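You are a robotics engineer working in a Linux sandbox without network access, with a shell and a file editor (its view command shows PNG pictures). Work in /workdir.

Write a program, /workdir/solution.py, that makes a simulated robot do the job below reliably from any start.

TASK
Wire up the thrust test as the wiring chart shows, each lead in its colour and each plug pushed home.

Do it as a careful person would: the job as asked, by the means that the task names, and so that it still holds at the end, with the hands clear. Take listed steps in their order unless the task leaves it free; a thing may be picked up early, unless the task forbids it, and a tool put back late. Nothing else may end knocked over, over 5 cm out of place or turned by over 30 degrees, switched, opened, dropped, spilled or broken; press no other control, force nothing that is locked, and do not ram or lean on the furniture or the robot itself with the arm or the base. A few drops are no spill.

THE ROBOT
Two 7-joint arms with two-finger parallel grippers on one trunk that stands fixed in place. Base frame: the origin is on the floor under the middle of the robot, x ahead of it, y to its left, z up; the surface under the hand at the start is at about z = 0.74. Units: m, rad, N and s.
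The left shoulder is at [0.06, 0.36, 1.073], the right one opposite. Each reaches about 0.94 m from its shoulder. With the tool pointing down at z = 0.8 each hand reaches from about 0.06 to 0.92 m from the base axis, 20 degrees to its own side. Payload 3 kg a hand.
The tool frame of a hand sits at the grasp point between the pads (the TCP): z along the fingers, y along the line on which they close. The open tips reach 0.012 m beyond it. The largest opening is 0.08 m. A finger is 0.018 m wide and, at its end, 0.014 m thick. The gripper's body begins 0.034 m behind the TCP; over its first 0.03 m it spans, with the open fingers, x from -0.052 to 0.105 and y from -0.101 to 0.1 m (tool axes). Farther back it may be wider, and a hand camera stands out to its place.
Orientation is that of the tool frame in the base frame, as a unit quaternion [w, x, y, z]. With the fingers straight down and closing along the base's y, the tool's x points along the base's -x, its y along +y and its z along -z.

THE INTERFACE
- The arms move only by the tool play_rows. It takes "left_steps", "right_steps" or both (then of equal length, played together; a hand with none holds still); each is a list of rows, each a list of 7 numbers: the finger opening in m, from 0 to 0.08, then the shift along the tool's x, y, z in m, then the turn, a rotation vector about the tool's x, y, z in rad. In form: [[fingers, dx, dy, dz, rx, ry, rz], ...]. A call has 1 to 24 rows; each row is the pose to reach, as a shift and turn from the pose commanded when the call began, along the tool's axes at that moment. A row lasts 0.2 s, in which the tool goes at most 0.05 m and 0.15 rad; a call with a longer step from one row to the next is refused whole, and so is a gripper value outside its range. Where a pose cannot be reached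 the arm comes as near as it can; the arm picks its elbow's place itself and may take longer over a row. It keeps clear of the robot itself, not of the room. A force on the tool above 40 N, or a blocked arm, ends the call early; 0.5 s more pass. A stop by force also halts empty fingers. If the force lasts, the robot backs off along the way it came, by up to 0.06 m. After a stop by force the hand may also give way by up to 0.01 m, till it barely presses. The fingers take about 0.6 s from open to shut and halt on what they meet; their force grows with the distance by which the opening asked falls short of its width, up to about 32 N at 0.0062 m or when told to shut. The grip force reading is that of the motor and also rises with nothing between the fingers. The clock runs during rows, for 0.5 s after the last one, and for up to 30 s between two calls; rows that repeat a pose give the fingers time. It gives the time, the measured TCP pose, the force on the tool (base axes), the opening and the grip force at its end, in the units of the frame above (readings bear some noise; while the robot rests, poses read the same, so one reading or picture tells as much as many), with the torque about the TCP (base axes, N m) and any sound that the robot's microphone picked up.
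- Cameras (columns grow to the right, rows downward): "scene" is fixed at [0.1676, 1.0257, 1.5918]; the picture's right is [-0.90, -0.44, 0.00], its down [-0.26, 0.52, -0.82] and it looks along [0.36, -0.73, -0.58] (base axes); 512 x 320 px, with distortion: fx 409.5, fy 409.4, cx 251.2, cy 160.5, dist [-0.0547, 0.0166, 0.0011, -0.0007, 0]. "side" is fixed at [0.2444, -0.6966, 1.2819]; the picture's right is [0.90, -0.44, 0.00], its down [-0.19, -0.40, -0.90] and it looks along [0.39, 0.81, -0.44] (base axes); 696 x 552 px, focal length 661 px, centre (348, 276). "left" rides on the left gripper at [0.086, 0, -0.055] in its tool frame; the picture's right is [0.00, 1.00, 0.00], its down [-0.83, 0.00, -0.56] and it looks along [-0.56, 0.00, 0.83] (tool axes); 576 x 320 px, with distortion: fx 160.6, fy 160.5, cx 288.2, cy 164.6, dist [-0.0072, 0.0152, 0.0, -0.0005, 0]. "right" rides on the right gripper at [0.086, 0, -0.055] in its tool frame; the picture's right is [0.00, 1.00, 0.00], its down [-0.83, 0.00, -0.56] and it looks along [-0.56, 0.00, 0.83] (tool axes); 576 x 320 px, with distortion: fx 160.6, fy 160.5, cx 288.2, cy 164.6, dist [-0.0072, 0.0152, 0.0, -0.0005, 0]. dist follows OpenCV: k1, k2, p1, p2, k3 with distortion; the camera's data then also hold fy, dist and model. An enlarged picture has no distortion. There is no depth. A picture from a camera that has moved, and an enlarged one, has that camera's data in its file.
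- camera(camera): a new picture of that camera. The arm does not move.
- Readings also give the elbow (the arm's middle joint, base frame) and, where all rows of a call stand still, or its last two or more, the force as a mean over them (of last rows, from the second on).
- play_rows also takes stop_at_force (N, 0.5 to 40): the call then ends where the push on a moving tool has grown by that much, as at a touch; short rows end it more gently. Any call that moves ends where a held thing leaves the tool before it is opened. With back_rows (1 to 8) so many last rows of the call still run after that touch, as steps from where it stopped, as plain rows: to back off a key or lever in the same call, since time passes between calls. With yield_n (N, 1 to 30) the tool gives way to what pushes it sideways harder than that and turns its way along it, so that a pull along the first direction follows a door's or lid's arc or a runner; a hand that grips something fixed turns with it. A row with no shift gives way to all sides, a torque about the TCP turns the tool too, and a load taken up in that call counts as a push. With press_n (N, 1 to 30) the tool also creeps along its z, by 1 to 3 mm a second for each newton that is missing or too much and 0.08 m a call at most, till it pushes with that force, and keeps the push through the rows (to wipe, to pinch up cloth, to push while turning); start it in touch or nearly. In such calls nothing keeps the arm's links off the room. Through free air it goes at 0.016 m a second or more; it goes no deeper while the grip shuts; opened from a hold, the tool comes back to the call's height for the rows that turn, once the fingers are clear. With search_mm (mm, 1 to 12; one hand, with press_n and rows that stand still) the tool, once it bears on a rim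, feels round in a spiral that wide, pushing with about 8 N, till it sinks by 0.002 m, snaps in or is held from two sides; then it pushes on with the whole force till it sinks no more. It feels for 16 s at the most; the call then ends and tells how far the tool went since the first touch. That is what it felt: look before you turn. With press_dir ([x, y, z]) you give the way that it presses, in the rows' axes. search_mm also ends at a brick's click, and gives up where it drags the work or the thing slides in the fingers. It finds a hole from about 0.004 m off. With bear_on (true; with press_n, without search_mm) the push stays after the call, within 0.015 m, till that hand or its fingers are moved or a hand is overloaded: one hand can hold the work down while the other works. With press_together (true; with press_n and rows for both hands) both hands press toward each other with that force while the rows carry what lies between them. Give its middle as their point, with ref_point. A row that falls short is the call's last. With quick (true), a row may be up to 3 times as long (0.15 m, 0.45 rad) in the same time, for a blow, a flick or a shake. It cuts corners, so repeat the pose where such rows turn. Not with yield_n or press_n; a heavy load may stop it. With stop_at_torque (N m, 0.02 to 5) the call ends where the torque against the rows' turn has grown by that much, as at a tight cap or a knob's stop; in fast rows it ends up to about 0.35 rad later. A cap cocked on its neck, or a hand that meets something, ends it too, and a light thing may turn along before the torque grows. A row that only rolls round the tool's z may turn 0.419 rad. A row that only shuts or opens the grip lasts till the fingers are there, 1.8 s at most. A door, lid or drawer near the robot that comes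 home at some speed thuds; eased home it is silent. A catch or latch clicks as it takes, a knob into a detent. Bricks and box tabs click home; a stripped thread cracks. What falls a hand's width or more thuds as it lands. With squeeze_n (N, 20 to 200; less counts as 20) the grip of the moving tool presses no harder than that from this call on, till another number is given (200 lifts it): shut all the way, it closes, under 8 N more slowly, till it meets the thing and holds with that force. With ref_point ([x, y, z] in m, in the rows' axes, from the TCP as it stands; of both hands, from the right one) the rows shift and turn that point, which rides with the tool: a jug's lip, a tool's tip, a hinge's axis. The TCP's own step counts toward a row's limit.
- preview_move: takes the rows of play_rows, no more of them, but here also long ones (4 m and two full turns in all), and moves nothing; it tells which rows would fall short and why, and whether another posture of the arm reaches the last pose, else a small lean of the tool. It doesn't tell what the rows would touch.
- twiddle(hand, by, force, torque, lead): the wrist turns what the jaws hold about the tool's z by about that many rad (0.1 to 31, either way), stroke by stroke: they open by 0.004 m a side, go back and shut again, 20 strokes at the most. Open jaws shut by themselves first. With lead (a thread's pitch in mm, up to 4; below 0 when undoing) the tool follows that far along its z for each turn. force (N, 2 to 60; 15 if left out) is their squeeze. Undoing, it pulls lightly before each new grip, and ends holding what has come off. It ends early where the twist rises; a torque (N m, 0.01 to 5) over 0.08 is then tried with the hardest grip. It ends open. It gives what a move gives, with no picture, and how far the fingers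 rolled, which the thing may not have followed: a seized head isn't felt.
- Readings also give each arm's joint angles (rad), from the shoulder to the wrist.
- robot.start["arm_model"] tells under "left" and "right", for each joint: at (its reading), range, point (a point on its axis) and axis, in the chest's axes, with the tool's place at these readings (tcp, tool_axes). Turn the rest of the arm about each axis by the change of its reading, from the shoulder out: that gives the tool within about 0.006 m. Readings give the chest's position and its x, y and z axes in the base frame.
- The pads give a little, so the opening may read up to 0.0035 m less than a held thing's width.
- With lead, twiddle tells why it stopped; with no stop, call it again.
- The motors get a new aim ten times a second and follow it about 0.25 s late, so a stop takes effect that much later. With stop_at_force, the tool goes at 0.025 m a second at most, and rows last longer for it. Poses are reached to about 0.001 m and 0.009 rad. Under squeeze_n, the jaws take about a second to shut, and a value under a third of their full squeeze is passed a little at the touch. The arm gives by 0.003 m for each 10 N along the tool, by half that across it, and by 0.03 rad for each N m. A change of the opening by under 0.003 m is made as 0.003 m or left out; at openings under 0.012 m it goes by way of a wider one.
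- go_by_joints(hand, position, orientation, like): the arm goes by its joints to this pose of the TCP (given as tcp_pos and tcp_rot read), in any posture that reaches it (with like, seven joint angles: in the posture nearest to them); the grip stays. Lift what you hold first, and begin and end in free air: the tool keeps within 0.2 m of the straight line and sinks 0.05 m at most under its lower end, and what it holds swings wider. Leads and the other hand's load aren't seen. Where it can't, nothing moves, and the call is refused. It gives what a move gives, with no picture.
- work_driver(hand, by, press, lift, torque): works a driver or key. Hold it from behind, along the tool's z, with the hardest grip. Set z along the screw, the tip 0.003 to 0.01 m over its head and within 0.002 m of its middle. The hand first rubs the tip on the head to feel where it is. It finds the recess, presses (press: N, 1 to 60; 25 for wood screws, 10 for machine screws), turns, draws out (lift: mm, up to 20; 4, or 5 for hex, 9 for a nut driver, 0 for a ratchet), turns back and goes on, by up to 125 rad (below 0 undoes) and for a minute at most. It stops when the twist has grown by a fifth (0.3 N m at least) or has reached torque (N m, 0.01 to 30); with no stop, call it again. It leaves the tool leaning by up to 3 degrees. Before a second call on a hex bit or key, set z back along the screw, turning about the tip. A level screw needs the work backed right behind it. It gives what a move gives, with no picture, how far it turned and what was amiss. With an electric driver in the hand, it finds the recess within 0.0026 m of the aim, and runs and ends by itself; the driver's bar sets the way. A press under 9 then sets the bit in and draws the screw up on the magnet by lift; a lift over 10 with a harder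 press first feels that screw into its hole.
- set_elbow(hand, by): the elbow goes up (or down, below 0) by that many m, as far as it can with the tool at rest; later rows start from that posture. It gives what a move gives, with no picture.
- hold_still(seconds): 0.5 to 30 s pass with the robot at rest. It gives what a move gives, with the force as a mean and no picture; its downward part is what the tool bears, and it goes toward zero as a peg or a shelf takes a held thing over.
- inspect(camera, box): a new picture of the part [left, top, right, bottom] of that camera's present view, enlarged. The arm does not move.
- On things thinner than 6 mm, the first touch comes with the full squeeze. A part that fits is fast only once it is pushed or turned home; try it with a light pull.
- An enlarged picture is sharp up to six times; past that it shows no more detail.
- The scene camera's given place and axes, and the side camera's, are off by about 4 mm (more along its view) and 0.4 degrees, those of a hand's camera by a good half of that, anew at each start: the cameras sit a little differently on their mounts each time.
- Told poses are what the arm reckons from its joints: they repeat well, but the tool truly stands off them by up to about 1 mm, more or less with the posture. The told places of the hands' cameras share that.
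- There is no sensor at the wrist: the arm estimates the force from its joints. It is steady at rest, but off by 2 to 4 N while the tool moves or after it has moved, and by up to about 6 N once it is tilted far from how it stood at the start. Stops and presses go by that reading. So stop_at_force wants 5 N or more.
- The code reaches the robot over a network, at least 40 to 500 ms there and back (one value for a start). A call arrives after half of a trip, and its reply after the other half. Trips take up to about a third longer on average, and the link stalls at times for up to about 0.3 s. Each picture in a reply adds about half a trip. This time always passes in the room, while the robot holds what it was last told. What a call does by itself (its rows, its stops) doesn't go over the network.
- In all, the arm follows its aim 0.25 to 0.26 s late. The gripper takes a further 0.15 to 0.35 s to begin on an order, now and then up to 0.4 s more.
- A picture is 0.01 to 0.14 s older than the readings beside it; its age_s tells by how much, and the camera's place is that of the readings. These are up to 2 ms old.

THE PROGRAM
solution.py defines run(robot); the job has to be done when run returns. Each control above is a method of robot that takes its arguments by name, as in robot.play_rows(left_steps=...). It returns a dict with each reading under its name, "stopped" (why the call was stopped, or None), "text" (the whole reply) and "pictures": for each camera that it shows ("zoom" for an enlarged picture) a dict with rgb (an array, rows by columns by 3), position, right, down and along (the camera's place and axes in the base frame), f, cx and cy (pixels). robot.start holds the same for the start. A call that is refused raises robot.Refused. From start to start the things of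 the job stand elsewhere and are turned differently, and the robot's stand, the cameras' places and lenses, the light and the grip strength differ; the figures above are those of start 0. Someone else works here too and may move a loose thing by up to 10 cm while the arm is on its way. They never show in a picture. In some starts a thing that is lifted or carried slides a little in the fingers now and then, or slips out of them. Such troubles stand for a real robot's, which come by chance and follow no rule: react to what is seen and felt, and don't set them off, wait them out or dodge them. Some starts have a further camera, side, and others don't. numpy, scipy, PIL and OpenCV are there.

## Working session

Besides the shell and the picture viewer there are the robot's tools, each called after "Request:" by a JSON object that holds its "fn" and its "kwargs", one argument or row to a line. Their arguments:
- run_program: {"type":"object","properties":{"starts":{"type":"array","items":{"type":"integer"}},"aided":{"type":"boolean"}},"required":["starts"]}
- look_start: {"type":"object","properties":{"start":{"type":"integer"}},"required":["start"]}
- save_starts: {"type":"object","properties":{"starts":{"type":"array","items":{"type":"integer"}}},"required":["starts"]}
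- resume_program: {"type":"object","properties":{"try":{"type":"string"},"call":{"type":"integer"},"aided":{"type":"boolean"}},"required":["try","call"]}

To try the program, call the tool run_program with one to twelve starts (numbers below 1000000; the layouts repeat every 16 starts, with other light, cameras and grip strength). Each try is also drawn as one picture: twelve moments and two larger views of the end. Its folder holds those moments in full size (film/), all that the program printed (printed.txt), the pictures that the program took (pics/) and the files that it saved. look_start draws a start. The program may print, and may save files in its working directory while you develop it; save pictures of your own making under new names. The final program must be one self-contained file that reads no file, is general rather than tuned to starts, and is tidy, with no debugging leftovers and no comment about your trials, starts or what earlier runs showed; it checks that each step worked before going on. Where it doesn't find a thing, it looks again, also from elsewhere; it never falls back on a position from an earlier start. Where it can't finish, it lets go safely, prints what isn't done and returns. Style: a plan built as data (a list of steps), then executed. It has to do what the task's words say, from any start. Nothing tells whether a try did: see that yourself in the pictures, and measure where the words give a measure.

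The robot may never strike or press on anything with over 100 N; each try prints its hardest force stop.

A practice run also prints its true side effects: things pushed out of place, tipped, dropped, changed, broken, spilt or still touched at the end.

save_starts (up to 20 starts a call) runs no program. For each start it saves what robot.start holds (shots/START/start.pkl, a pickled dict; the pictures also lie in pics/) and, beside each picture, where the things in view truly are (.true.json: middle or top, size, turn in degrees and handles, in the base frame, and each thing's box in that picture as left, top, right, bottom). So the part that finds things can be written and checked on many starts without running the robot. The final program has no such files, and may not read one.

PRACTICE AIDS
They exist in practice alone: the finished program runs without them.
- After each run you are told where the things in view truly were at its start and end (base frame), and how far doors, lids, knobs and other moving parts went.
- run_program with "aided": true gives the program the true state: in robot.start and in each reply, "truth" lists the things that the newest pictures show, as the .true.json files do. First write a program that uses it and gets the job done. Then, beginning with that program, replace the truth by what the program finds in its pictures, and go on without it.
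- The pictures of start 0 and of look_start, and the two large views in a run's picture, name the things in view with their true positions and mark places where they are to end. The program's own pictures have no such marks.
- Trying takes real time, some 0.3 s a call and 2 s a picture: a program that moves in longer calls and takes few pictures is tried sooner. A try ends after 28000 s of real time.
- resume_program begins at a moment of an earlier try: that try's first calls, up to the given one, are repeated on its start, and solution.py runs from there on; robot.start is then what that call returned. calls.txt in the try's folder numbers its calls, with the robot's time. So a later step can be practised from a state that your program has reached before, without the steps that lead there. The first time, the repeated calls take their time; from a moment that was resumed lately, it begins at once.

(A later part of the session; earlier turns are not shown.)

```bash
cd /workdir; cat src/c_leads.py
```

```text
# ---------------------------------------------------------------- the leads

PIN, BODY, SLEEVE = 0.018, 0.028, 0.010
BODY_RADIUS, CABLE_RADIUS = 0.0065, 0.002
LYING = TABLE + BODY_RADIUS
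STRIDE = 0.004
GRIP_BEHIND = 0.017

# Leads are told from the table by their tint; white and grey share one, but grey is darker and bluer.
LEAD_TINTS = {"red": (0.97, -0.09), "yellow": (0.13, -0.88), "green": (-0.73, -0.54), "blue": (-0.36, 0.66)}
KINDS = [*LEAD_TINTS, "black", "pale"]


def kind_of(colour):
    return colour if colour in KINDS else "pale"


def ramp(value, low, high):
    return np.clip((value - low) / (high - low), 0, 1)


def finger_white(view, width):
    """The tint that this camera gives to something neutral: the light backs of its fingers."""
    backs = np.array([(0.0094, sign * (width / 2 + 0.0116), z) for sign in (1, -1) for z in np.linspace(-0.005, 0.005, 9)])
    return tint(sample(view.rgb, view.project(backs @ view.tool_rot.T + view.tool_pos)).mean(0))


def finger_mask(view, width):
    """The pixels that the hand's own fingers may cover."""
    mask = np.zeros(view.rgb.shape[:2], np.uint8)
    for sign in (1, -1):
        for levels in ([(0.008, 0.0095, 0.0145), (-0.007, 0.0095, 0.0145)], [(-0.007, 0.0095, 0.0145), (-0.034, 0.012, 0.03)]):
            corners = np.array([(x, sign * (width / 2 + y), z) for z, half, thick in levels
                                for x in (-half, half) for y in (0.0, thick)])
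            uv = view.project(corners @ view.tool_rot.T + view.tool_pos)
            cv2.fillConvexPoly(mask, cv2.convexHull(np.int32(np.round(uv))), 1)
    return cv2.dilate(mask, np.ones((5, 5))) > 0


class Sight:
    """A view of the table, sorted into the kinds of lead that its pixels show."""

    def __init__(self, view, hand, bench):
        self.view = view
        pixels = np.stack(np.meshgrid(*map(np.arange, view.size)), -1)
        self.unseen = (bench.gap(view.on_plane(pixels, Z * TABLE, Z)) < 0.003) | (view.ray(pixels)[..., 2] > -0.05)
        self.unseen |= finger_mask(view, hand.width)
        tints = tint(cv2.GaussianBlur(view.rgb, (0, 0), 0.7)) - hand.white * [1, 1, 0]
        table = self.table_behind(tints)
        change = tints - table
        self.whiteness = tints @ [2, -2, 1] - np.percentile(table[..., 2][~self.unseen], 30)
        self.masks = {}
        for kind, aim in LEAD_TINTS.items():
            toward = aim - table[..., :2]
            size = np.sum(toward ** 2, -1)
            share = np.sum(change[..., :2] * toward, -1) / size
            aside = np.abs(change[..., 0] * toward[..., 1] - change[..., 1] * toward[..., 0]) / size
            self.masks[kind] = ramp(share, 0.35, 0.8) * ramp(aside / np.maximum(share, 0.1), 0.5, 0.3)
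        fringe = cv2.dilate(ramp(sum(self.masks.values()), 0.1, 0.4), np.ones((5, 5)))
        plain = ramp(np.linalg.norm(tints[..., :2], axis=-1), 0.26, 0.18) * (1 - fringe)
        neutral = change[..., :2].sum(-1) / np.maximum(-table[..., :2].sum(-1), 0.1)
        flank = cv2.getStructuringElement(cv2.MORPH_ELLIPSE, (2 * self.pixels(0.0025) + 1,) * 2)
        light = cv2.dilate(ramp(neutral, 0.4, 0.7) * ramp(change[..., 2], 0.1, 0.25) * ~self.unseen, flank)
        self.masks["pale"] = plain * ramp(neutral, 0.35, 0.75) * light
        self.masks["black"] = (plain * ramp(np.minimum(neutral, 1) - change[..., 2], 0.5, 1.0)
                               * ramp(-change[..., 2], 0.05, 0.25) * (1 - light))
        self.masks = {kind: np.float32(mask * ~self.unseen) for kind, mask in self.masks.items()}

    def pixels(self, length):
        """How many pixels a length on the table spans."""
        return max(2, int(length * self.view.f / (self.view.pos[2] - TABLE)))

    def table_behind(self, tints):
        """The tint of the bare table around each pixel."""
        step = self.pixels(0.005)
        nearest = ndimage.distance_transform_edt(self.unseen[::step, ::step], return_distances=False, return_indices=True)
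        small = cv2.blur(tints, (3, 3))[::step, ::step][tuple(nearest)]
        return cv2.resize(ndimage.median_filter(small, (11, 11, 1)), tuple(self.view.size))

    def covered(self, *kinds):
        """Where a lead of these kinds could lie without showing."""
        others = sum(mask for other, mask in self.masks.items() if other not in kinds)
        return np.maximum(cv2.dilate(np.minimum(others, 1), np.ones((3, 3))), self.unseen)

    def shape(self, kind):
        """The view, mask and cover to fit an outline to. A black plug has light spots, and a pale one dark flanks."""
        kinds = [kind] if kind in LEAD_TINTS else ["black", "pale"]
        return self.view, np.minimum(sum(self.masks[kind] for kind in kinds), 1), self.covered(*kinds)


@dataclass
class Plug:
    """The middle of the face that the pin stands on, and the way the pin points."""
    shoulder: np.ndarray
    axis: np.ndarray

    def behind(self, length):
        return self.shoulder - self.axis * length

    @property
    def middle(self):
        return self.behind(BODY / 2)

    @property
    def back(self):
        """Points along the top of the body."""
        return self.behind(np.linspace(0.004, BODY - 0.004, 6)[:, None]) + Z * BODY_RADIUS * 0.6

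    @property
    def pitch(self):
        return float(np.degrees(np.arcsin(np.clip(self.axis[2], -1, 1))))

    def overlaps(self, other):
        apart = (self.middle - other.middle)[:2]
        along = apart @ unit(other.axis[:2])
        return abs(along) < 0.8 * BODY and apart @ apart - along ** 2 < 0.01 ** 2


def plug_template(x, y, yaw):
    """Weights that score a plug with its middle at x = y = 0 and its pin toward yaw."""
    along, aside = (x * d[0] + y * d[1] for d in (direction(yaw), direction(yaw + 90)))
    aside, end = np.abs(aside), BODY / 2
    parts = [(1.0, -end + 0.001, end - 0.001, 0.0025, 0.0055), (0.3, -end + 0.001, end - 0.001, 0.0, 0.0025),
             (0.3, -end - SLEEVE - 0.008, -end - 0.001, 0.0, 0.0025), (-0.4, -end, end, 0.009, 0.012),
             (-0.5, end + 0.004, end + 0.012, 0.003, 0.007), (-0.2, end + PIN + 0.001, end + PIN + 0.006, 0.0, 0.004),
             (-0.3, -end - 0.012, -end - 0.004, 0.0055, 0.009)]
    zones = [(along > back) & (along < front) & (aside >= inner) & (aside < outer) for _, back, front, inner, outer in parts]
    return sum(part[0] * zone / zone.sum() for part, zone in zip(parts, zones))


def side_outline(view, shoulder, axis):
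    """Pixels on the outline of plugs' bodies and sleeves (..., n, 2), with the outward normals."""
    shoulder, axis = shoulder[..., None, :], axis[..., None, :]
    to_eye = view.pos - shoulder
    ahead = np.sum(to_eye * axis, -1, keepdims=True)
    near = to_eye - ahead * axis
    distance = np.linalg.norm(near, axis=-1, keepdims=True)
    near = near / distance
    side = np.cross(axis, near)
    edge = np.arccos(np.minimum(BODY_RADIUS / distance, 1))
    points, tangents = [], []
    back = np.r_[np.linspace(0.002, BODY - 0.002, 7), BODY + SLEEVE * np.array([0.3, 0.55, 0.8])][:, None]
    radius = np.where(back < BODY, BODY_RADIUS - 0.0001, 0.0042 - 0.12 * (back - BODY))
    for sign in (1, -1):
        points.append(shoulder - axis * back + radius * (near * np.cos(edge) + sign * side * np.sin(edge)))
        tangents.append(axis + 0 * back)
    for end, faces_eye in ((0.0, ahead > 0), (BODY, ahead < -BODY)):
        shares = np.linspace(-0.85, 0.85, 10)[:, None]
        angle = np.where(faces_eye, np.pi + shares * (np.pi - edge), shares * edge)
        points.append(shoulder - axis * end + (BODY_RADIUS - 0.0002) * (near * np.cos(angle) + side * np.sin(angle)))
        tangents.append(side * np.cos(angle) - near * np.sin(angle))
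    points, tangents = np.concatenate(points, -2), np.concatenate(tangents, -2)
    uv = view.project(points)
    normals = (view.project(points + 1e-4 * tangents) - uv)[..., ::-1] * [1, -1]
    outward = np.sign(np.sum(normals * (uv - view.project(shoulder - axis * BODY / 2)), -1, keepdims=True))
    return uv, normals * outward / np.maximum(np.linalg.norm(normals, axis=-1, keepdims=True), 1e-9)


def rear_outline(view, shoulder, axis):
    """The part of that outline that shows against the table when the plug is in a socket."""
    keep = np.r_[5:10, 15:20, 30:33, 37:40]
    return [part[..., keep, :] for part in side_outline(view, shoulder, axis)]


def end_outline(view, shoulder, axis):
    """The same for the rounded top and bottom of plugs' bodies that are seen from nearly straight behind."""
    angles = np.linspace(0, 2 * np.pi, 48, endpoint=False)[:, None]
    rim = (BODY_RADIUS - 0.0002) * (view.axes[0] * np.cos(angles) + np.cross(axis, view.axes[0])[..., None, :] * np.sin(angles))
    uv = view.project(np.concatenate([(shoulder - axis * back)[..., None, :] + rim for back in (0, BODY)], -2))
    normals = direction(np.r_[np.arange(30, 151, 7.5), np.arange(210, 331, 7.5)])[:, :2]
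    return np.take_along_axis(uv, np.argmax(uv @ normals.T, -2)[..., None], -2), normals


def fit_outline(pictures, outline, model, guess, leeway, reach):
    """Moves a plug model onto the edges of masks, given as (view, mask, covered).

    Gives the model's numbers and the share of its outline that was found. `leeway` tells how far each number
    may stray from the guess, and `reach` how far edges are sought, in metres."""
    numbers = np.array(guess, float)
    for within in (reach, reach / 2, 0.0012):
        edges = []
        for view, mask, covered in pictures:
            shoulder, axis = model(numbers)
            uv, normals = outline(view, shoulder, axis)
            scale = view.f / ((shoulder - view.pos) @ view.axes[2])
            offsets = np.linspace(-1, 1, 25) * max(within * scale, 2.0)
            half = max(1.5, 0.0007 * scale)
            line = uv[:, None] + offsets[:, None] * normals[:, None]
            inner, outer = line - half * normals[:, None], line + half * normals[:, None]
            drop = sample(mask, inner) - sample(mask, outer) + 0.5 * (
                sample(mask, (line + inner) / 2) - sample(mask, (line + outer) / 2))
            offset, strength = peak_offsets(drop - 0.1 * (offsets / offsets[-1]) ** 2, offsets)
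            found = uv + offset[:, None] * normals
            clear = (sample(covered, found + half * normals) < 0.5) & view.contains(found, 2)
            edges.append((view, found, normals, ramp(strength, 0.4, 0.9) * clear, scale))

        def misfit(p):
            return np.concatenate([np.sum((outline(view, *model(p))[0] - found) * normals, 1) * weight / max(0.4, 0.0002 * scale)
                                   for view, found, normals, weight, scale in edges] + [(p - guess) / leeway])

        fit = least_squares(misfit, numbers, x_scale=leeway, loss="soft_l1", max_nfev=12)
        numbers = fit.x
    weights = np.concatenate([weight for _, _, _, weight, _ in edges])
    return numbers, float(np.mean((weights > 0.3) & (np.abs(fit.fun[:len(weights)]) < 2.5 * weights)))


def fit_plug(sights, kind, plug, leeway=(0.005, 0.005, 0.003, 10, 5), reach=0.003):
    """A plug on the table, refined in several sights, and the share of its outline that they show."""
    def model(p):
        axis = direction(p[3], p[4])
        return p[:3] + axis * BODY / 2, axis

    pictures = [sight.shape(kind) for sight in sights]
    guess = [*plug.middle, heading(plug.axis), plug.pitch]
    numbers, share = fit_outline(pictures, side_outline, model, guess, np.array(leeway), reach)
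    return Plug(*model(numbers)), share


def fit_seat(sights, kind, seated):
    """How far a plug stands out of its place in a socket; None if none shows there."""
    def model(p):
        return seated.behind(p[0]) + np.cross(Z, seated.axis) * p[1], seated.axis

    pictures = [sight.shape(kind) for sight in sights]
    fits = [fit_outline(pictures, rear_outline, model, [out, 0.0], np.array([0.003, 0.001]), 0.0025)
            for out in np.arange(0, PIN, 0.004)]
    (out, _), share = max(fits, key=lambda fit: fit[1])
    print(f"   seat {kind} out {out * 1000:.1f} share {share:.2f}", [round(f[1], 2) for f in fits])  # dev
    return out if share > 0.42 else None


def fit_hold(sight, kind, expected):
    """Where a plug sits between the fingers (tool frame), from a sight with the table behind it; None if none shows."""
    view, mask, covered = sight.shape(kind)
    above, pivot = np.cross(expected.axis, -Y), expected.behind(GRIP_BEHIND)

    def in_tool(p):
        turn = np.radians(p[..., 1:])
        axis = expected.axis * np.cos(turn) + above * np.sin(turn)
        return pivot + above * p[..., :1] + axis * GRIP_BEHIND, axis

    def model(p):
        shoulder, axis = in_tool(p)
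        return shoulder @ view.tool_rot.T + view.tool_pos, axis @ view.tool_rot.T

    leeway = np.array([0.002, 6])
    grid = np.mgrid[-6:9.1:0.4, -45:46:1.5].reshape(2, -1).T * [0.001, 1]
    uv, normals = end_outline(view, *model(grid))
    inner, outer = sample(mask, uv - 3 * normals), sample(np.maximum(mask, covered), uv + 3 * normals)
    score = np.mean(inner * (1 - outer) - 0.5 * (1 - inner) * (1 - sample(covered, uv - 3 * normals)), 1)
    guess = grid[np.argmax(score - 0.025 * np.linalg.norm(grid / leeway, axis=1))]
    numbers, share = fit_outline([(view, mask, covered)], end_outline, model, guess, leeway, 0.0012)
    return Plug(*in_tool(numbers)) if share > 0.25 else None


class Survey:
    """What three sights from above agree on: maps of where leads of each kind lie, and how high."""
    RES = 0.0015
    LEVELS = TABLE + 0.0025 + 0.004 * np.arange(16)

    def __init__(self, sights, centre, size):
        self.sights = sights
        self.origin = np.asarray(centre[:2]) - np.asarray(size) / 2
        self.shape = tuple(int(length / self.RES) for length in size)
        self.seen = np.min([self.lift(sight, np.float32(~sight.unseen), self.LEVELS[:1])[0] for sight in sights], 0) > 0.5
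        self.volumes, self.maps, self.heights = {}, {}, {}
        for kind in KINDS:
            masks = [cv2.GaussianBlur(sight.masks[kind], (0, 0), 0.7) for sight in sights]
            covers = [sight.covered(kind) for sight in sights]
            volume = self.volumes[kind] = self.agree(masks, covers, self.LEVELS)
            lying = [cv2.dilate(self.drop(sight, volume[:2]), np.ones((3, 3))) for sight in sights]
            raised = self.agree([np.maximum(mask - 1.5 * part, 0) for mask, part in zip(masks, lying)],
                                [np.maximum(cover, part) for cover, part in zip(covers, lying)], self.LEVELS[2:])
            sure = np.concatenate([volume[:2], np.minimum(volume[2:], 1.5 * raised)])
            self.maps[kind] = sure.max(0)
            around = ndimage.uniform_filter(sure + volume, (1, 3, 3)) - 0.01 * np.arange(len(volume))[:, None, None]
            self.heights[kind] = np.float32(self.LEVELS[around.argmax(0)])

    def homography(self, view, z):
        """From the cells of a map at height z (rows along x, columns along y) to a view's pixels."""
        lens = np.array([[view.f, 0, view.centre[0]], [0, view.f, view.centre[1]], [0, 0, 1]]) @ view.axes
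        return lens @ np.stack([Y * self.RES, X * self.RES, np.r_[self.origin, z] - view.pos], 1)

    def lift(self, sight, image, levels, outside=0.0):
        """An image as it would lie at each of these heights."""
        return np.array([cv2.warpPerspective(image, self.homography(sight.view, z), self.shape[::-1], borderValue=outside,
                                             flags=cv2.INTER_LINEAR | cv2.WARP_INVERSE_MAP) for z in levels])

    def drop(self, sight, layers):
        """The lowest layers of a volume as a sight would show them."""
        return np.max([cv2.warpPerspective(layer, self.homography(sight.view, z), tuple(sight.view.size))
                       for layer, z in zip(layers, self.LEVELS)], 0)

    def agree(self, masks, covers, levels):
        """Where in space two sights show something and the third does not deny it."""
        shown = np.array([self.lift(sight, mask, levels) for sight, mask in zip(self.sights, masks)])
        hidden = np.array([self.lift(sight, cover, levels, 1.0) for sight, cover in zip(self.sights, covers)])
        second = np.minimum(shown[:2].max(0), np.maximum(shown[:2].min(0), shown[2]))
        return np.sqrt(np.maximum(shown, 0.45 * hidden).min(0) * second)

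    def cells(self, points):
        return ((np.asarray(points)[..., :2] - self.origin) / self.RES)[..., ::-1]

    def read(self, image, points, outside=0.0):
        cells = self.cells(points)
        inside = np.all((cells >= 0) & (cells < np.array(self.shape[::-1]) - 1), -1)
        return np.where(inside, sample(np.float32(image), cells), outside)

    def plugs(self, kind):
        """All plugs of a kind, the clearest first."""
        reach, yaws = int(0.038 / self.RES), np.arange(0, 360, 10)
        x, y = np.mgrid[-reach:reach + 1, -reach:reach + 1] * self.RES
        templates = np.float32([plug_template(x, y, yaw).ravel() for yaw in yaws])
        candidates = []
        for level in range(1, 12, 2):
            layer = self.volumes[kind][level]
            cells = np.nonzero(cv2.blur(layer, (5, 5)) > 0.55)
            patches = np.lib.stride_tricks.sliding_window_view(np.pad(layer, reach), x.shape)[cells]
            scores = patches.reshape(-1, x.size) @ templates.T - 0.01 * level
            candidates += [(row.max(), yaws[row.argmax()], *(self.origin + np.array(cell) * self.RES), self.LEVELS[level])
                           for row, *cell in zip(scores, *cells) if row.max() > 0.82]
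        tried, found = [], []
        for _, yaw, *middle in sorted(candidates, reverse=True):
            rough = Plug(middle + direction(yaw) * BODY / 2, direction(yaw))
            if len(tried) < 10 and not any(rough.overlaps(other) for other in tried + found):
                tried.append(rough)
                plug, share = fit_plug(self.sights, kind, rough)
                solid = np.sort([np.mean(sample(sight.masks[kind], sight.view.project(plug.back))) for sight in self.sights])
                if share > 0.3 and solid[1] > 0.5 and not any(plug.overlaps(other) for other in found):
                    found.append(plug)
        return found

    def trace(self, kind, plug, ends):
        """Points along the cable that leaves a plug, up to one of the given cable ends or as far as it shows."""
        shown = cv2.GaussianBlur(self.maps[kind], (0, 0), 0.8)
        hidden = np.max([self.maps[other] for other in KINDS if other != kind], 0)
        gain = np.maximum(shown - 0.35, -0.35 + 0.3 * cv2.dilate(hidden, np.ones((5, 5))))
        paths = plug.behind(BODY + SLEEVE)[None, None, :2]
        yaws, totals, best = np.array([heading(-plug.axis)]), np.zeros(1), (0.0, paths[0])
        turns = np.array([-30, -20, -11, -4, 0, 4, 11, 20, 30])
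        for count in range(95):
            new_yaws = (yaws[:, None] + turns).ravel()
            parents = np.repeat(np.arange(len(yaws)), len(turns))
            points = paths[parents, -1] + STRIDE * direction(new_yaws)[:, :2]
            again = np.linalg.norm(paths[parents, :-4] - points[:, None], axis=-1).min(1, initial=1.0) < 0.004
            new_totals = (totals[parents] + np.where(again, -0.1, self.read(gain, points, -0.35))
                          - np.tile(0.25 * (turns / 30) ** 2, len(yaws)))
            order = np.argsort(-new_totals)
            _, first = np.unique(np.c_[np.round(points[order] / 0.002), np.round(new_yaws[order] / 15)], axis=0, return_index=True)
            keep = order[np.sort(first)[:120]]
            paths = np.concatenate([paths[parents[keep]], points[keep, None]], 1)
            yaws, totals = new_yaws[keep], new_totals[keep]
            if totals[0] > best[0]:
                best = (totals[0], paths[0])
            if totals[0] < best[0] - 3 or count > 30 and any(np.linalg.norm(paths[0, -1] - end[:2]) < 0.005 for end in ends):
                break
        return np.c_[best[1], ndimage.median_filter(self.read(self.heights[kind], best[1], TABLE), 5, mode="nearest")]

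    def whiteness(self, plug):
        """How much lighter than the table, and how little blue, a plug's back is."""
        return float(np.median([sample(np.float32(sight.whiteness), sight.view.project(plug.back)) for sight in self.sights]))
```

```bash
cd /workdir; cat src/d_bench.py; sed -n 1,330p src/e_job.py
```

```text
# ---------------------------------------------------------------- the bench

def hand_points(opening):
    """Points on the hand's lower edges and corners, in the tool frame."""
    profiles = [([(-0.025, -0.034), (0.025, -0.034), (-0.031, -0.046), (0.031, -0.046), (-0.031, -0.1), (0.031, -0.1)], 0.101),
                ([(-0.04, -0.047), (-0.052, -0.047), (-0.052, -0.06), (-0.052, -0.082)], 0.035),
                ([(0.096, -0.049), (0.105, -0.068), (0.09, -0.09)], 0.02),
                ([(-0.009, 0.012), (0.009, 0.012)], opening / 2 + 0.014),
                ([(-0.011, -0.015), (0.011, -0.015)], opening / 2 + 0.024)]
    return np.array([(x, y, z) for corners, half in profiles for x, z in corners for y in np.linspace(-half, half, 7)])


@dataclass
class Bench:
    """The row of instruments: the sockets' places and the heading in which plugs go in."""
    sockets: np.ndarray
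    yaw: float

    @property
    def inward(self):
        return direction(self.yaw)

    @property
    def leftward(self):
        return direction(self.yaw + 90)

    def gap(self, points):
        """How far in front of the instruments points lie."""
        return (self.sockets.mean(0) - points) @ self.inward

    def left(self, points):
        """How far left of the row's middle points lie."""
        return (points - self.sockets.mean(0)) @ self.leftward

    def place(self, gap, left, z):
        return (self.sockets.mean(0) - self.inward * gap + self.leftward * left) * [1, 1, 0] + Z * z

    def seated(self, socket):
        return Plug(self.sockets[socket], self.inward)

    def room(self, pos, rot, opening):
        """How far a hand that comes straight down to a pose stays off the instruments and the plugs in them."""
        points = hand_points(opening) @ rot.T + pos
        gap, height = self.gap(points), points[:, 2] - TABLE
        return min(np.maximum(gap, height - 0.108).min(), np.maximum(gap - BODY - SLEEVE, height - 0.047).min())


# ---------------------------------------------------------------- taking hold

LEAN = 22
PLUG_OPENING, CABLE_OPENING = 0.023, 0.015
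STAGING_GAP, LANE = 0.16, 0.11
CARRY_HEIGHT = TABLE + 0.105
SHORTEST_CABLE = 0.27


@dataclass
class Grip:
    """A way to take a lead: by a plug's body, or by the cable `behind` its shoulder."""
    hand: Hand
    point: np.ndarray
    forward: float
    yaw: float
    lean: float
    behind: float

    @classmethod
    def of_plug(cls, hand, plug, turn=0, lean=LEAN):
        forward = heading(plug.axis)
        return cls(hand, plug.behind(GRIP_BEHIND), forward, forward + turn, lean, GRIP_BEHIND)

    @property
    def on_plug(self):
        return self.behind < BODY

    @property
    def opening(self):
        return PLUG_OPENING if self.on_plug else CABLE_OPENING

    @property
    def rot(self):
        return attitude(self.yaw, self.lean)

    @property
    def pos(self):
        lean = np.radians(self.lean)
        lowest = TABLE + 0.012 * np.cos(lean) + 0.009 * np.sin(abs(lean)) + (0.0006 if self.on_plug else 0.0)
        z = max(lowest, self.point[2] + 0.005)
        return np.r_[self.point[:2], z] - direction(self.yaw) * (z - self.point[2]) * np.tan(lean)

    def moved(self, point, turn):
        """The same hold, brought to another point on the table and turned."""
        return Grip(self.hand, np.r_[point[:2], TABLE], self.forward + turn, self.yaw + turn, self.lean, self.behind)

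    def clutter(self, survey, kind):
        """The area in square millimetres that other things take where the fingers, and a plug, need room."""
        half = self.opening / 2 + 0.0155
        along, aside = np.mgrid[-0.024:0.039:0.0015, -half:half:0.0015]
        points = self.point + along[..., None] * direction(self.forward) + aside[..., None] * direction(self.forward + 90)
        needed = (np.abs(along) < 0.012) | (self.on_plug & (np.abs(aside) < 0.007))
        own = np.abs(aside) < (0.011 if self.on_plug else 0.007)
        pin = self.on_plug & (along > GRIP_BEHIND - 0.002) & (np.abs(aside) < 0.005)
        taken = np.any([(survey.read(survey.maps[other], points) > 0.45) & ~(own & (other == kind)) for other in KINDS], 0)
        return float(np.sum(taken & needed & ~pin)) * 1.5 ** 2


@dataclass
class End:
    """A loose end of a lead: its plug and the cable behind it."""
    plug: Plug
    cable: np.ndarray

    def grips(self, hand, index):
        """The two upright holds on a point of the cable."""
        near = self.cable[index - 2:index + 3]
        forward = heading(near[0] - near[-1])
        grips = [Grip(hand, near.mean(0), forward, forward + turn, 0, BODY + SLEEVE + index * STRIDE) for turn in (0, 180)]
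        return sorted(grips, key=lambda grip: abs(wrap(grip.yaw + 30 * hand.arm.sign)))

    def clearance(self, survey, kind):
        """A map of the distance to the nearest thing on the table other than this end."""
        own = np.zeros(survey.shape, np.uint8)
        line = np.r_[[self.plug.behind(-PIN)], self.cable[:25]]
        cv2.polylines(own, [np.int32(survey.cells(line))], False, 1, int(0.018 / survey.RES))
        taken = np.any([(survey.maps[other] > 0.45) & ~((own > 0) & (other == kind)) for other in KINDS], 0)
        return ndimage.distance_transform_edt(~taken) * survey.RES


def spread(places, least):
    """Places on a line, moved apart as little as will leave them `least` from each other."""
    order = np.argsort(places)
    places = np.array(places, float)
    for _ in range(50):
        for low, high in zip(order, order[1:]):
            places[[low, high]] += max(0.0, least - places[high] + places[low]) * np.array([-0.5, 0.5])
    return places


# ---------------------------------------------------------------- the job

class Job:
    """The steps of the wiring, and what they have found out."""

    def __init__(self, robot):
        self.left, self.right = self.hands = [Hand(robot, "left"), Hand(robot, "right")]
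        self.parked = set()
        self.attempt = 0
        self.bench, self.chart, self.aims = None, None, {hand: {} for hand in self.hands}
        self.last_seen, self.lanes, self.lengths, self.white_above = {}, {}, {}, {}
        self.seated = set()
        self.held, self.checked = None, False

    # ---- moving and looking

    @property
    def elsewhere(self):
        """How far to the side a step looks from when it is tried again."""
        return (0.0, 0.03, -0.03, 0.06, -0.06)[self.attempt % 5]

    def park(self, hand):
        if hand not in self.parked:
            hand.travel(np.array([0.42, 0.5 * hand.arm.sign, 1.05]), attitude(0, 0))
            self.parked.add(hand)

    def use(self, hand):
        self.park(self.right if hand is self.left else self.left)
        self.parked.discard(hand)
        return hand

    def hands_for(self, point):
        """First the hand that is at work, unless the place lies well on the other one's side."""
        return sorted(self.hands, key=lambda hand: -point[1] * hand.arm.sign - (0 if hand in self.parked else 0.2))

    def sight(self, hand, point, zoom):
        return Sight(hand.look(point, zoom), hand, self.bench)

    def survey(self, hand, centre, height=0.32):
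        """Looks at the table around a place from three sides."""
        self.use(hand)
        sights = []
        for back, aside in ((0.12, 0.24), (0.45, 0.0), (0.12, -0.24)):
            rot = attitude(self.bench.yaw, np.degrees(np.arctan(back)) - 19)
            pos = centre + height * (Z - back * self.bench.inward + aside * self.bench.leftward) - rot @ CAMERA_AT
            hand.go((pos, rot)) if sights else hand.travel(pos, rot)
            sights.append(self.sight(hand, centre, 1.8))
        return Survey(sights, centre, (1.25 * height, 1.5 * height))

    # ---- getting to know the bench

    def calibrate(self, side):
        hand = self.use(getattr(self, side))
        hand.travel(np.array([0.55, 0.25 * hand.arm.sign + 3 * self.elsewhere, 1.0]), attitude(0, -10 + 5 * self.attempt))
        hand.mount_error = np.zeros(3)
        view = hand.look(hand.pos, 2.5)
        hand.mount_error = measure_mount(view, hand.width)
        view.pos = view.pos + view.tool_rot @ hand.mount_error
        hand.white = finger_white(view, hand.width)

    def find_instruments(self):
        views = []
        for hand in self.hands:
            pos = np.array([0.55 + self.elsewhere, 0.05 + 0.2 * hand.arm.sign + self.elsewhere, FREE_HEIGHT])
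            self.use(hand).travel(pos, attitude(0, 25))
            views += [hand.look([0.79, pos[1] + aside, TABLE + SOCKET_HEIGHT], 3) for aside in (-0.11, 0.11)]
        self.bench = Bench(*find_socket_row(views))

    def measure_sockets(self, side):
        """Sees from close by, as this arm reckons them, the sockets that it reaches."""
        hand, bench = self.use(getattr(self, side)), self.bench
        rot = attitude(bench.yaw, 25)
        near = [k for k, socket in enumerate(bench.sockets) if socket[1] * hand.arm.sign > -0.07]
        first, last = bench.left(bench.sockets[[near[0], near[-1]]])
        sightings = []
        for count, left in enumerate(np.linspace(first - 0.02, last + 0.02, 6 + self.attempt)):
            pos = bench.place(0.075, left + self.elsewhere / 2, CARRY_HEIGHT)
            if not count:
                hand.travel(np.r_[pos[:2], FREE_HEIGHT], rot)
            hand.go((pos, rot))
            view = hand.look(bench.place(0, left, TABLE + SOCKET_HEIGHT), 2)
            rings = [(k, find_ring(view, socket, bench.yaw)) for k, socket in enumerate(bench.sockets)
                     if abs(bench.left(socket) - left) < 0.11]
            sightings += [(k, view, pixel) for k, pixel in rings if pixel is not None]
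        first = 0
        for _, labels, _ in INSTRUMENTS:
            own = range(first, first + len(labels))
            if any(k in near for k in own):
                places, _ = fit_instrument([(k - first, view, pixel) for k, view, pixel in sightings if k in own],
                                           bench.sockets[own], bench.yaw)
                self.aims[hand].update({k: place for k, place in zip(own, places) if k in near})
                bench.sockets[own] = places
            first += len(labels)

    def study_chart(self):
        hand = self.use(self.hands_for(self.bench.sockets.mean(0))[self.attempt % 2])
        hand.travel(self.bench.place(0.17, self.elsewhere, 1.2 + self.elsewhere), attitude(self.bench.yaw, 45))
        self.chart = read_chart(hand.look(self.bench.place(-0.18, 0, 1.04), 2.3))

    def learn_white(self, hand, values):
        """Sets the line between grey and white for a camera, from the whiteness of three or four plugs."""
        values = np.sort(values)
        if len(values) == 4 or len(values) == 3 and hand not in self.white_above:
            split = 2 if len(values) == 4 else 1 + int(np.argmax(np.diff(values)))
            if values[split] - values[split - 1] > 0.1:
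                self.white_above[hand] = 0.4 * values[split - 1] + 0.6 * values[split]

    def find_leads(self):
        """Notes where each lead lies, and gives it a lane."""
        bench = self.bench
        seen, pale = {colour: [] for colour in COLOURS}, {hand: [] for hand in self.hands}
        for left in np.array([0.3, 0.1, -0.1, -0.3]) + self.elsewhere:
            hand = self.left if left > 0 else self.right
            survey = self.survey(hand, bench.place(0.17, left, TABLE))
            for kind in KINDS:
                for plug in survey.plugs(kind):
                    if kind != "pale":
                        seen[kind].append(plug.middle)
                    elif not any(plug.overlaps(other) for _, other in pale[hand]):
                        pale[hand].append((survey.whiteness(plug), plug))
        for hand, plugs in pale.items():
            self.learn_white(hand, [value for value, _ in plugs])
            print("   pale", hand.side, np.round([value for value, _ in plugs], 2))  # dev
            for value, plug in plugs if hand in self.white_above else []:
                seen["white" if value > self.white_above[hand] else "grey"].append(plug.middle)
        if not self.white_above:
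            raise Setback("the white and the grey lead were not told apart")
        self.last_seen = {colour: (np.min(middles, 0) + np.max(middles, 0)) / 2 for colour, middles in seen.items() if middles}
        self.lanes = dict(zip(self.last_seen, spread([bench.left(place) for place in self.last_seen.values()], LANE)))

    # ---- finding a lead

    def open_sockets(self, colour):
        return [k for k in self.chart[colour] if k not in self.seated]

    def anchor(self, colour):
        """Where the cable leaves the lead's one plug that is in already, if there is one."""
        return next((self.bench.seated(k).behind(BODY + SLEEVE) for k in self.chart[colour] if k in self.seated), None)

    def has_twin(self, colour):
        """Whether a lead of the same tint still has a loose end."""
        return any(other != colour and kind_of(other) == kind_of(colour) and self.open_sockets(other) for other in COLOURS)

    def ends_in(self, survey, colour, hand):
        """The loose ends of a lead that a survey shows, from left to right."""
        kind = kind_of(colour)
        fixed = [self.bench.seated(k) for k in range(len(SOCKETS))]
        plugs = [plug for plug in survey.plugs(kind)
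                 if not any(np.linalg.norm(plug.middle - other.middle) < 0.02 for other in fixed)]
        stops = [plug.behind(BODY + SLEEVE) for plug in plugs + fixed]
        ends = [End(plug, survey.trace(kind, plug, stops[:k] + stops[k + 1:])) for k, plug in enumerate(plugs)]
        if self.has_twin(colour):
            values = [survey.whiteness(plug) for plug in plugs]
            self.learn_white(hand, values)
            print("   pale", np.round(values, 2), round(self.white_above[hand], 2))  # dev
            ends = [end for end, value in zip(ends, values) if (value > self.white_above[hand]) == (colour == "white")]
        return sorted(ends[:len(self.open_sockets(colour))], key=lambda end: -self.bench.left(end.plug.middle))

    def locate(self, colour):
        """A survey with the lead's loose ends near its middle, and those ends."""
        bench = self.bench
        seen = self.last_seen.get(colour, bench.sockets[list(self.chart[colour])].mean(0))
        places = [(bench.gap(seen), bench.left(seen) + self.elsewhere / 2)]
        places += [(gap, bench.left(seen) + aside) for gap in (0.16, 0.32) for aside in (0.15, -0.15, 0.0)]
        places += [(0.2, left) for left in (0.36, 0.12, -0.12, -0.36)]
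        for count in range(len(places)):
            gap, left = places.pop(0)
            centre = bench.place(max(gap + 0.04, 0.16), np.clip(left, -0.45, 0.45), TABLE)
            hand = next(hand for hand in self.hands_for(centre) if hand in self.white_above or not self.has_twin(colour))
            survey = self.survey(hand, centre)
            ends = self.ends_in(survey, colour, hand)
            if ends:
                middle = self.last_seen[colour] = np.mean([end.plug.middle for end in ends], 0)
                off = max(abs(bench.left(middle) - left), 1.5 * (bench.gap(middle) - bench.gap(centre)))
                if (len(ends) == len(self.open_sockets(colour)) or count) and (off < 0.12 or count > 2):
                    if len(ends) == 2 and np.linalg.norm(ends[0].cable[-1] - ends[1].cable[0]) < 0.012:
                        self.lengths[colour] = STRIDE * len(ends[0].cable)
                    return survey, ends
                places.insert(0, (bench.gap(middle), bench.left(middle)))
        raise Setback(f"no loose plug of the {colour} lead was found")

    # ---- taking and laying down

    def fits(self, grip):
        return self.bench.room(grip.pos, grip.rot, grip.opening) > 0.006 and grip.hand.reaches(grip.pos, grip.rot)

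    def can_take(self, grip, survey, colour, allowed=8):
        return grip.clutter(survey, kind_of(colour)) <= allowed and self.fits(grip)

    def can_move(self, grip, target):
        """Whether the hand gets from one hold to the other without winding its wrist the long way round."""
        swing = grip.hand.arm.yaw(target.rot) - grip.hand.arm.yaw(grip.rot)
        return abs(swing - (target.yaw - grip.yaw)) < 1 and self.fits(target)

    def take(self, grip, colour, plug=None):
        """Closes the fingers on a plug or a cable. A plug is looked at once more on the way down."""
        hand, kind = self.use(grip.hand), kind_of(colour)
        upright = attitude(grip.yaw, 0)
        hand.travel(np.r_[grip.pos[:2], FREE_HEIGHT], upright)
        hand.opening = grip.opening
        if grip.on_plug:
            if abs(plug.middle[2] - LYING) < 0.004 and abs(plug.pitch) < 10:
                level = direction(heading(plug.axis))
                plug = Plug(np.r_[plug.middle[:2], LYING] + level * BODY / 2, level)
            hand.go((grip.pos + Z * 0.13, upright))
            sights = [self.sight(hand, plug.middle, 3)]
            hand.go((grip.pos + Z * 0.095, grip.rot))
            sights.append(self.sight(hand, plug.middle, 3))
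            plug, share = fit_plug(sights, kind, plug, (0.005, 0.005, 0.0005, 8, 1.5), 0.005)
            if share < 0.35:
                raise Setback(f"the {colour} plug is no longer where it was seen")
            grip = Grip.of_plug(hand, plug, grip.yaw - grip.forward, grip.lean)
        if not hand.go((grip.pos + Z * 0.095, grip.rot), (grip.pos + Z * 0.045, None), step=0.025):
            raise Setback(f"the hand did not get above the {colour} lead")
        hand.go((grip.pos + Z * 0.014, grip.rot), *[(grip.pos + Z * up, None) for up in (0.009, 0.005, 0.002, 0.0)], stop_at_force=8)
        if hand.told_pos[2] > grip.pos[2] + 0.0035:
            raise Setback(f"the hand met something on its way down to the {colour} lead")
        hand.set_fingers(0.0, squeeze_n=200 if grip.on_plug else 20)
        low, high = (0.0095, 0.0138) if grip.on_plug else (0.0006, 0.009 if grip.behind < BODY + 2 * SLEEVE else 0.0048)
        if not low < hand.width < high:
            raise Setback(f"the fingers closed to {hand.width * 1000:.1f} mm at the {colour} lead")
        self.held, self.checked = grip, False
        return grip, plug

    def carry(self, hand, colour, *waypoints):
        """Moves a held lead; one that is plugged in at its other end slowly, ready to stop at a tug."""
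        return hand.go(*waypoints, **({"step": 0.02} if self.anchor(colour) is None else {"stop_at_force": 8}))

    def let_go(self, hand):
        """Opens the fingers a little and lifts the hand clear."""
        self.held = None
        if hand.opening < CABLE_OPENING:
            hand.set_fingers(PLUG_OPENING if hand.width > 0.005 else CABLE_OPENING)
            hand.go((hand.pos + Z * 0.03 - hand.rot[:, 2] * [1, 1, 0] * 0.015, None), step=0.012)
        hand.rise()
        hand.opening = OPEN

    def lay_down(self, hand):
        hand.go((np.r_[hand.pos[:2], TABLE + 0.017], None), stop_at_force=6)
```

```bash
cd /workdir; sed -n 331,625p src/e_job.py
```

```text
        self.let_go(hand)

    # ---- making room

    def pull_back(self, colour):
        """Draws a lead into its lane away from the instruments, where no plugged lead will hang over its plugs."""
        survey, ends = self.locate(colour)
        bench = self.bench
        way = STAGING_GAP - min(bench.gap(end.plug.shoulder) for end in ends)
        if way < 0.03:
            return
        end = max(ends, key=lambda end: len(end.cable))
        indices = sorted(range(2, len(end.cable) - 2), key=lambda index: -bench.gap(end.cable[index]))
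        for index in indices[2 * self.attempt:]:
            for grip in end.grips(self.hands_for(end.cable[index])[0], index):
                if self.can_take(grip, survey, colour):
                    bend = end.cable[indices[0]]
                    aside = np.clip(self.lanes.get(colour, bench.left(bend)) - bench.left(bend), -0.07, 0.07)
                    print(f"{colour} pull back {way:.3f} aside {aside:.3f} at {index} of {len(end.cable)}, best {indices[0]}")  # dev
                    self.take(grip, colour)
                    lifted, shift = grip.pos + Z * 0.015, bench.leftward * aside - bench.inward * way
                    self.carry(grip.hand, colour, (lifted - bench.inward * 0.01, None),
                               (lifted + shift + bench.inward * way / 2, None), (lifted + shift, None))
                    self.lay_down(grip.hand)
                    self.last_seen[colour] = self.last_seen[colour] + shift
                    return

    def awkwardness(self, plug, socket, survey, clearance):
        """How badly a plug would lie there for being taken to its socket."""
        gap = self.bench.gap(plug.middle)
        free = survey.read(clearance, np.array([plug.behind(length) for length in (0.0, GRIP_BEHIND, BODY)]), 0.03).min()
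        cost = 25 * max(0.0, 0.042 - free) + 10 * max(0.0, 0.1 - gap) + 4 * max(0.0, gap - 0.24)
        cost += 0.5 * abs(self.bench.left(plug.middle) - self.bench.left(self.bench.sockets[socket]))
        return cost + 10 * max(0.0, abs(self.bench.left(plug.middle)) - 0.42) + 0.002 * abs(wrap(heading(plug.axis) - self.bench.yaw))

    def strain(self, colour, grip):
        """How far a hold lies beyond what the cable from the lead's seated plug allows."""
        anchor = self.anchor(colour)
        slack = self.lengths.get(colour, SHORTEST_CABLE) - max(0.0, grip.behind - BODY - SLEEVE) - 0.03
        point = grip.point - direction(grip.forward) * max(0.0, BODY + SLEEVE - grip.behind)
        return 0.0 if anchor is None else max(0.0, np.linalg.norm(point - anchor) - slack)

    def moves_by_plug(self, end, socket, grips):
        """Ways to lift a plug and lay it down pointing at the instruments: (cost, hold, target, the plug then)."""
        bench = self.bench
        for grip in grips:
            turn = wrap(bench.yaw - grip.forward)
            for gap in np.arange(0.1, 0.25, 0.015):
                for left in bench.left(bench.sockets[socket]) + np.arange(-0.21, 0.211, 0.015):
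                    plug = Plug(bench.place(gap, left, LYING), bench.inward)
                    yield 0.0, grip, grip.moved(plug.behind(GRIP_BEHIND), turn), plug

    def moves_by_cable(self, end, grips):
        """The same for towing it by its cable, so that it trails behind the hand."""
        for grip in grips:
            tail = (end.plug.middle - grip.point) * [1, 1, 0]
            length = np.linalg.norm(tail)
            for angle in range(-100, 101, 20):
                for way in (0.04, 0.06, 0.085, 0.11, 0.14):
                    turn = angle - 2 * np.degrees(np.arctan(np.tan(np.radians(angle) / 2) * np.exp(-way / length)))
                    target = grip.moved(grip.point + direction(heading(-tail) + angle) * way, turn)
                    axis = direction(heading(end.plug.axis) + turn)
                    middle = target.point + direction(heading(tail) + turn) * length + Z * BODY_RADIUS
                    yield 0.2 + way + 2 * grip.behind + 0.001 * abs(angle), grip, target, Plug(middle + axis * BODY / 2, axis)

    def rearrange(self, survey, colour, end, socket):
        """Moves a plug that cannot be taken as it lies to a better place, by its body or by its cable."""
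        hands, clearance = self.hands_for(end.plug.middle), end.clearance(survey, kind_of(colour))
        by_plug = [Grip.of_plug(hand, end.plug, turn, 0) for hand in hands for turn in (0, 180)]
        by_cable = [grip for index in range(3 + self.attempt % 2, min(len(end.cable) - 2, 50), 2) for grip in end.grips(hands[0], index)]
        for allowed in (8, 40, 100):
            moves = [*self.moves_by_plug(end, socket, [grip for grip in by_plug if self.can_take(grip, survey, colour, allowed)]),
                     *self.moves_by_cable(end, [grip for grip in by_cable if self.can_take(grip, survey, colour, allowed)][:16])]
            costs = [cost + self.awkwardness(plug, socket, survey, clearance) + 30 * self.strain(colour, target)
                     + 0.05 * hands.index(grip.hand) for cost, grip, target, plug in moves]
            for index in np.argsort(costs)[:300]:
                _, grip, target, plug = moves[index]
                if self.can_move(grip, target):
                    print(f"   rearrange behind {grip.behind:.3f} allowed {allowed} cost {costs[index]:.2f} by {(target.point - grip.point).round(3)} turn {target.yaw - grip.yaw:.0f} -> gap {self.bench.gap(plug.shoulder):.3f} left {self.bench.left(plug.shoulder):.3f} yaw {heading(plug.axis):.0f}")  # dev
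                    grip, _ = self.take(grip, colour, end.plug)
                    lift = Z * (0.05 if grip.on_plug else 0.016)
                    self.last_seen[colour] = plug.middle
                    self.carry(grip.hand, colour, (grip.pos + lift, None), (target.pos + lift, target.rot))
                    return self.lay_down(grip.hand)
        raise Setback(f"the {colour} lead cannot be taken anywhere")

    # ---- plugging in

    def look_at_hold(self, hand, colour, socket, expected):
        """Brings the held plug before its socket and sees, against the table, where it sits between the fingers."""
        left = self.bench.left(0.6 * self.bench.sockets[socket] + 0.4 * self.bench.sockets[list(self.chart[colour])].mean(0))
        pos = self.bench.place(0.16, left, TABLE + 0.072)
        way = [(np.r_[hand.pos[:2], CARRY_HEIGHT], None), (np.r_[pos[:2], CARRY_HEIGHT], attitude(self.bench.yaw, 10))]
        if not self.carry(hand, colour, *way, (pos, attitude(self.bench.yaw, -5))):
            raise Setback(f"the {colour} plug did not get to its socket")
        self.last_seen[colour] = pos
        self.tag(("hold", colour, expected.shoulder, expected.axis))  # dev
        hold = fit_hold(self.sight(hand, hand.pos + hand.rot @ expected.middle, 3.5), kind_of(colour), expected)
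        self.tag("")  # dev
        if hold is None or hand.width < 0.009:
            raise Setback(f"the {colour} plug does not show between the fingers")
        return hold

    def push(self, hand, home, rot):
        """Pushes slowly, and no farther than the arm's give asks for, to where a plug is home. True if it clicks."""
        for beyond, force in ((0.003, 20), (0.008, 30)):
            hand.go((home + self.bench.inward * beyond, rot), step=0.001, stop_at_force=force)
            print(f"   push {(home - hand.told_pos) @ self.bench.inward * 1000:.1f}", hand.force.round(0), hand.heard, bool(hand.stopped))  # dev
            if "snap" in hand.heard:
                return True
        return False

    def enter(self, hand, colour, socket, hold):
        """Puts the held plug's pin into its socket. Gives the hand's pose with the plug home, or None if the pin missed."""
        bench = self.bench
        lean = np.degrees(np.arctan2(hold.axis[2], -hold.axis[0]))
        rot = attitude(bench.yaw, np.clip(lean, 18, 34))
        home = self.aims[hand][socket] + bench.inward * PIN / 2 - rot @ hold.behind(-PIN / 2)
        fingers = bench.gap(hand_points(0.013)[-28:] @ rot.T + home).min()
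        print(f"   lean {lean:.1f} hold {np.round(hold.shoulder * 1000, 1)} fingers {fingers * 1000:.1f}")  # dev
        if not 13 < lean < 39 or fingers < 0.002:
            raise Setback(f"the {colour} plug sits askew in the fingers")
        before = home - bench.inward * (PIN + 0.005)
        if not hand.go((before + Z * 0.025 - bench.inward * 0.02, rot), (before, rot), stop_at_force=8):
            raise Setback(f"the {colour} plug met something in front of its socket")
        hand.look(hand.pos + rot @ hold.middle, 4)  # dev
        hand.go((before, rot), (home, rot), step=0.002, stop_at_force=7)
        print(f"   touch {(home - hand.told_pos) @ bench.inward * 1000:.1f}", hand.force.round(0), hand.heard)  # dev
        if (home - hand.told_pos) @ bench.inward > 0.011:
            hand.play([(hand.pos, hand.rot)] * 4, press_n=12, press_dir=(rot.T @ bench.inward).tolist(), search_mm=5)
            hand.pos, hand.rot = hand.told_pos, hand.told_rot
            print(f"   search {((home - hand.told_pos) * 1000).round(1)}", hand.force.round(0), hand.heard, bool(hand.stopped))  # dev
        short = (home - hand.pos) @ bench.inward
        if short < 0.0135 and np.linalg.norm(hand.pos + bench.inward * short - home) < 0.0045 and hand.width > 0.009:
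            return hand.pos + bench.inward * short, rot
        hand.go((before - bench.inward * 0.015, rot), step=0.008)
        return None

    def carry_in(self, grip, colour, plug, socket):
        """Takes a plug to its socket and pushes it in; if it does not click, it is pushed once more from behind."""
        grip, plug = self.take(grip, colour, plug)
        hand = grip.hand
        along = unit(hand.rot.T @ direction(grip.yaw, plug.pitch) * [1, 0, 1])
        expected = Plug(hand.rot.T @ (grip.point - hand.pos) * [1, 0, 1] + along * GRIP_BEHIND, along)
        for _ in range(2):
            home = self.enter(hand, colour, socket, self.look_at_hold(hand, colour, socket, expected))
            if home:
                clicked = "snap" in hand.heard or self.push(hand, *home)
                self.let_go(hand)
                self.last_seen[colour] = self.bench.seated(socket).behind(0.1)
                if not (clicked or self.make_sure(colour, socket)):
                    raise Setback(f"the {colour} plug did not stay in {SOCKETS[socket]}")
                return self.seated.add(socket)
        raise Setback(f"the {colour} plug missed {SOCKETS[socket]}")

    def pairings(self, colour, ends):
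        """Which loose end may go into which socket next without crossing the lead's legs, the shortest way first."""
        sockets = self.open_sockets(colour)
        if len(ends) < len(sockets):
            return [(ends[0], min(sockets, key=lambda k: np.linalg.norm(self.bench.sockets[k] - ends[0].plug.shoulder)))]
        outward = [sign * (self.bench.sockets[k] - end.plug.shoulder) @ self.bench.leftward
                   for sign, end, k in zip((1, -1), ends, sockets)]
        return [(ends[k], sockets[k]) for k in np.argsort(outward) if outward[k] >= min(-0.02, max(outward))]

    def advance(self, colour):
        """Does the next thing for a lead: plugs in an end, or lays it where it can be taken."""
        survey, ends = self.locate(colour)
        pairings = self.pairings(colour, ends)
        for end, socket in pairings:
            print(f"{colour} -> {socket}: gap {self.bench.gap(end.plug.shoulder):.3f} left {self.bench.left(end.plug.shoulder):.3f} yaw {heading(end.plug.axis):.0f} z {end.plug.middle[2]:.3f} clutter", Grip.of_plug(self.left, end.plug).clutter(survey, kind_of(colour)))  # dev
            hands = sorted(self.hands, key=lambda hand: -hand.arm.sign * self.bench.sockets[socket, 1])
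            grips = [Grip.of_plug(hand, end.plug, turn) for hand in hands if socket in self.aims[hand] for turn in (0, -12, 12)]
            grip = next((grip for grip in grips if self.can_take(grip, survey, colour)), None)
            if grip and self.bench.gap(end.plug.behind(-PIN)) > BODY + SLEEVE + 0.006:
                self.carry_in(grip, colour, end.plug, socket)
                for other in ends:
                    if other is not end:
                        self.last_seen[colour] = 0.7 * other.plug.middle + 0.3 * self.bench.seated(socket).behind(0.1)
                return
        self.rearrange(survey, colour, *pairings[self.attempt % len(pairings)])

    def wire(self, colour):
        for _ in range(6):
            if self.open_sockets(colour):
                self.advance(colour)
        if self.open_sockets(colour):
            raise Setback(f"the {colour} lead is not plugged in yet")

    # ---- checking and finishing

    def stands_out(self, hand, colour, socket, aside):
        """How far the plug in a socket stands out of its place, seen from above; None if no plug shows there."""
        bench, plug = self.bench, Plug(self.aims[hand][socket], self.bench.inward)
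        rot, sights = attitude(bench.yaw, 5), []
        for left in bench.left(plug.shoulder) + np.array([aside, -aside]):
            pos = bench.place(0.0, left, FREE_HEIGHT)
            hand.go((pos, rot)) if np.linalg.norm(pos - hand.pos) < 0.15 else hand.travel(pos, rot)
            sights.append(self.sight(hand, plug.behind(BODY), 3))
        return fit_seat(sights, kind_of(colour), plug)

    def make_sure(self, colour, socket):
        """Whether a plug is seen to be home. One that stands out is taken by its sleeve and pushed on its back."""
        bench = self.bench
        hand = self.use(max((hand for hand in self.hands if socket in self.aims[hand]),
                            key=lambda hand: hand.arm.sign * bench.sockets[socket, 1]))
        for aside in (0.035, 0.015, 0.055):
            out = self.stands_out(hand, colour, socket, aside)
            if out is not None and out < 0.0028:
                return True
            if out is not None:
                behind = BODY + 0.014
                grip = Grip(hand, self.aims[hand][socket] - bench.inward * (out + behind), bench.yaw, bench.yaw, LEAN, behind)
                self.take(grip, colour)
                self.held = None
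                hand.set_fingers(0.0, squeeze_n=200)
                print(f"   sleeve {hand.width}")  # dev
                clicked = self.push(hand, grip.pos + bench.inward * (out + 0.002), grip.rot)
                self.let_go(hand)
                if clicked:
                    return True
        return False

    def check(self):
        """Looks at every plug that went in, unless nothing was touched since the last look."""
        colours = {socket: colour for colour in COLOURS for socket in self.chart[colour]}
        for socket in [] if self.checked else sorted(self.seated):
            if not self.make_sure(colours[socket], socket):
                self.seated.remove(socket)
        self.checked = True

    def recover(self):
        """After a setback: lays what a hand holds back where it was taken, and lifts the hands clear."""
        if self.held:
            hand, pos = self.held.hand, self.held.pos
            if hand.width > 0.0006:
                hand.go((np.r_[hand.pos[:2], max(hand.pos[2], TABLE + 0.07)], None), (np.r_[pos[:2], TABLE + 0.07], self.held.rot), stop_at_force=8)
                self.lay_down(hand)
        for hand in self.hands:
            self.let_go(hand)

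    def clear(self):
        for hand in self.hands:
            self.park(hand)

    def left_undone(self):
        if not self.chart:
            return ["no lead is plugged in"]
        return [f"the {colour} lead is not plugged into {SOCKETS[k]}" for colour in COLOURS for k in self.open_sockets(colour)]
  # dev
    def tag(self, tag):  # dev
        self.left.robot.tag = tag  # dev


@dataclass
class Step:
    """A step of the job, how often it is tried, and whether the job ends if it fails."""
    action: object
    arguments: tuple = ()
    tries: int = 3
    vital: bool = False


WIRING = [*[Step(Job.wire, (colour,), tries=4) for colour in ("grey", "white", "yellow", "blue", "black", "red", "green")],
          Step(Job.check)]
PLAN = [
    *[Step(Job.calibrate, (side,), tries=5, vital=True) for side in ("right", "left")],
    Step(Job.find_instruments, tries=5, vital=True),
    *[Step(Job.measure_sockets, (side,), tries=5, vital=True) for side in ("right", "left")],
    Step(Job.study_chart, tries=8, vital=True),
    Step(Job.find_leads, tries=5, vital=True),
    *[Step(Job.pull_back, (colour,)) for colour in ("grey", "blue", "white", "yellow", "red", "green", "black")],
    *WIRING * 3,
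]


def carry_out(job, step, refused):
    """Tries a step until it works or its tries are used up."""
    for job.attempt in range(step.tries):
        try:
            step.action(job, *step.arguments)
            return True
        except (Setback, refused) as setback:
            print(f"Setback: {setback}.")
            job.recover()
    return False


def run(robot):
    job = Job(robot)
    for step in PLAN:
        if not carry_out(job, step, robot.Refused) and step.vital:
            break
    job.clear()
    undone = job.left_undone()
    print("Not done: " + "; ".join(undone) + "." if undone else "All plugs are home.")
```

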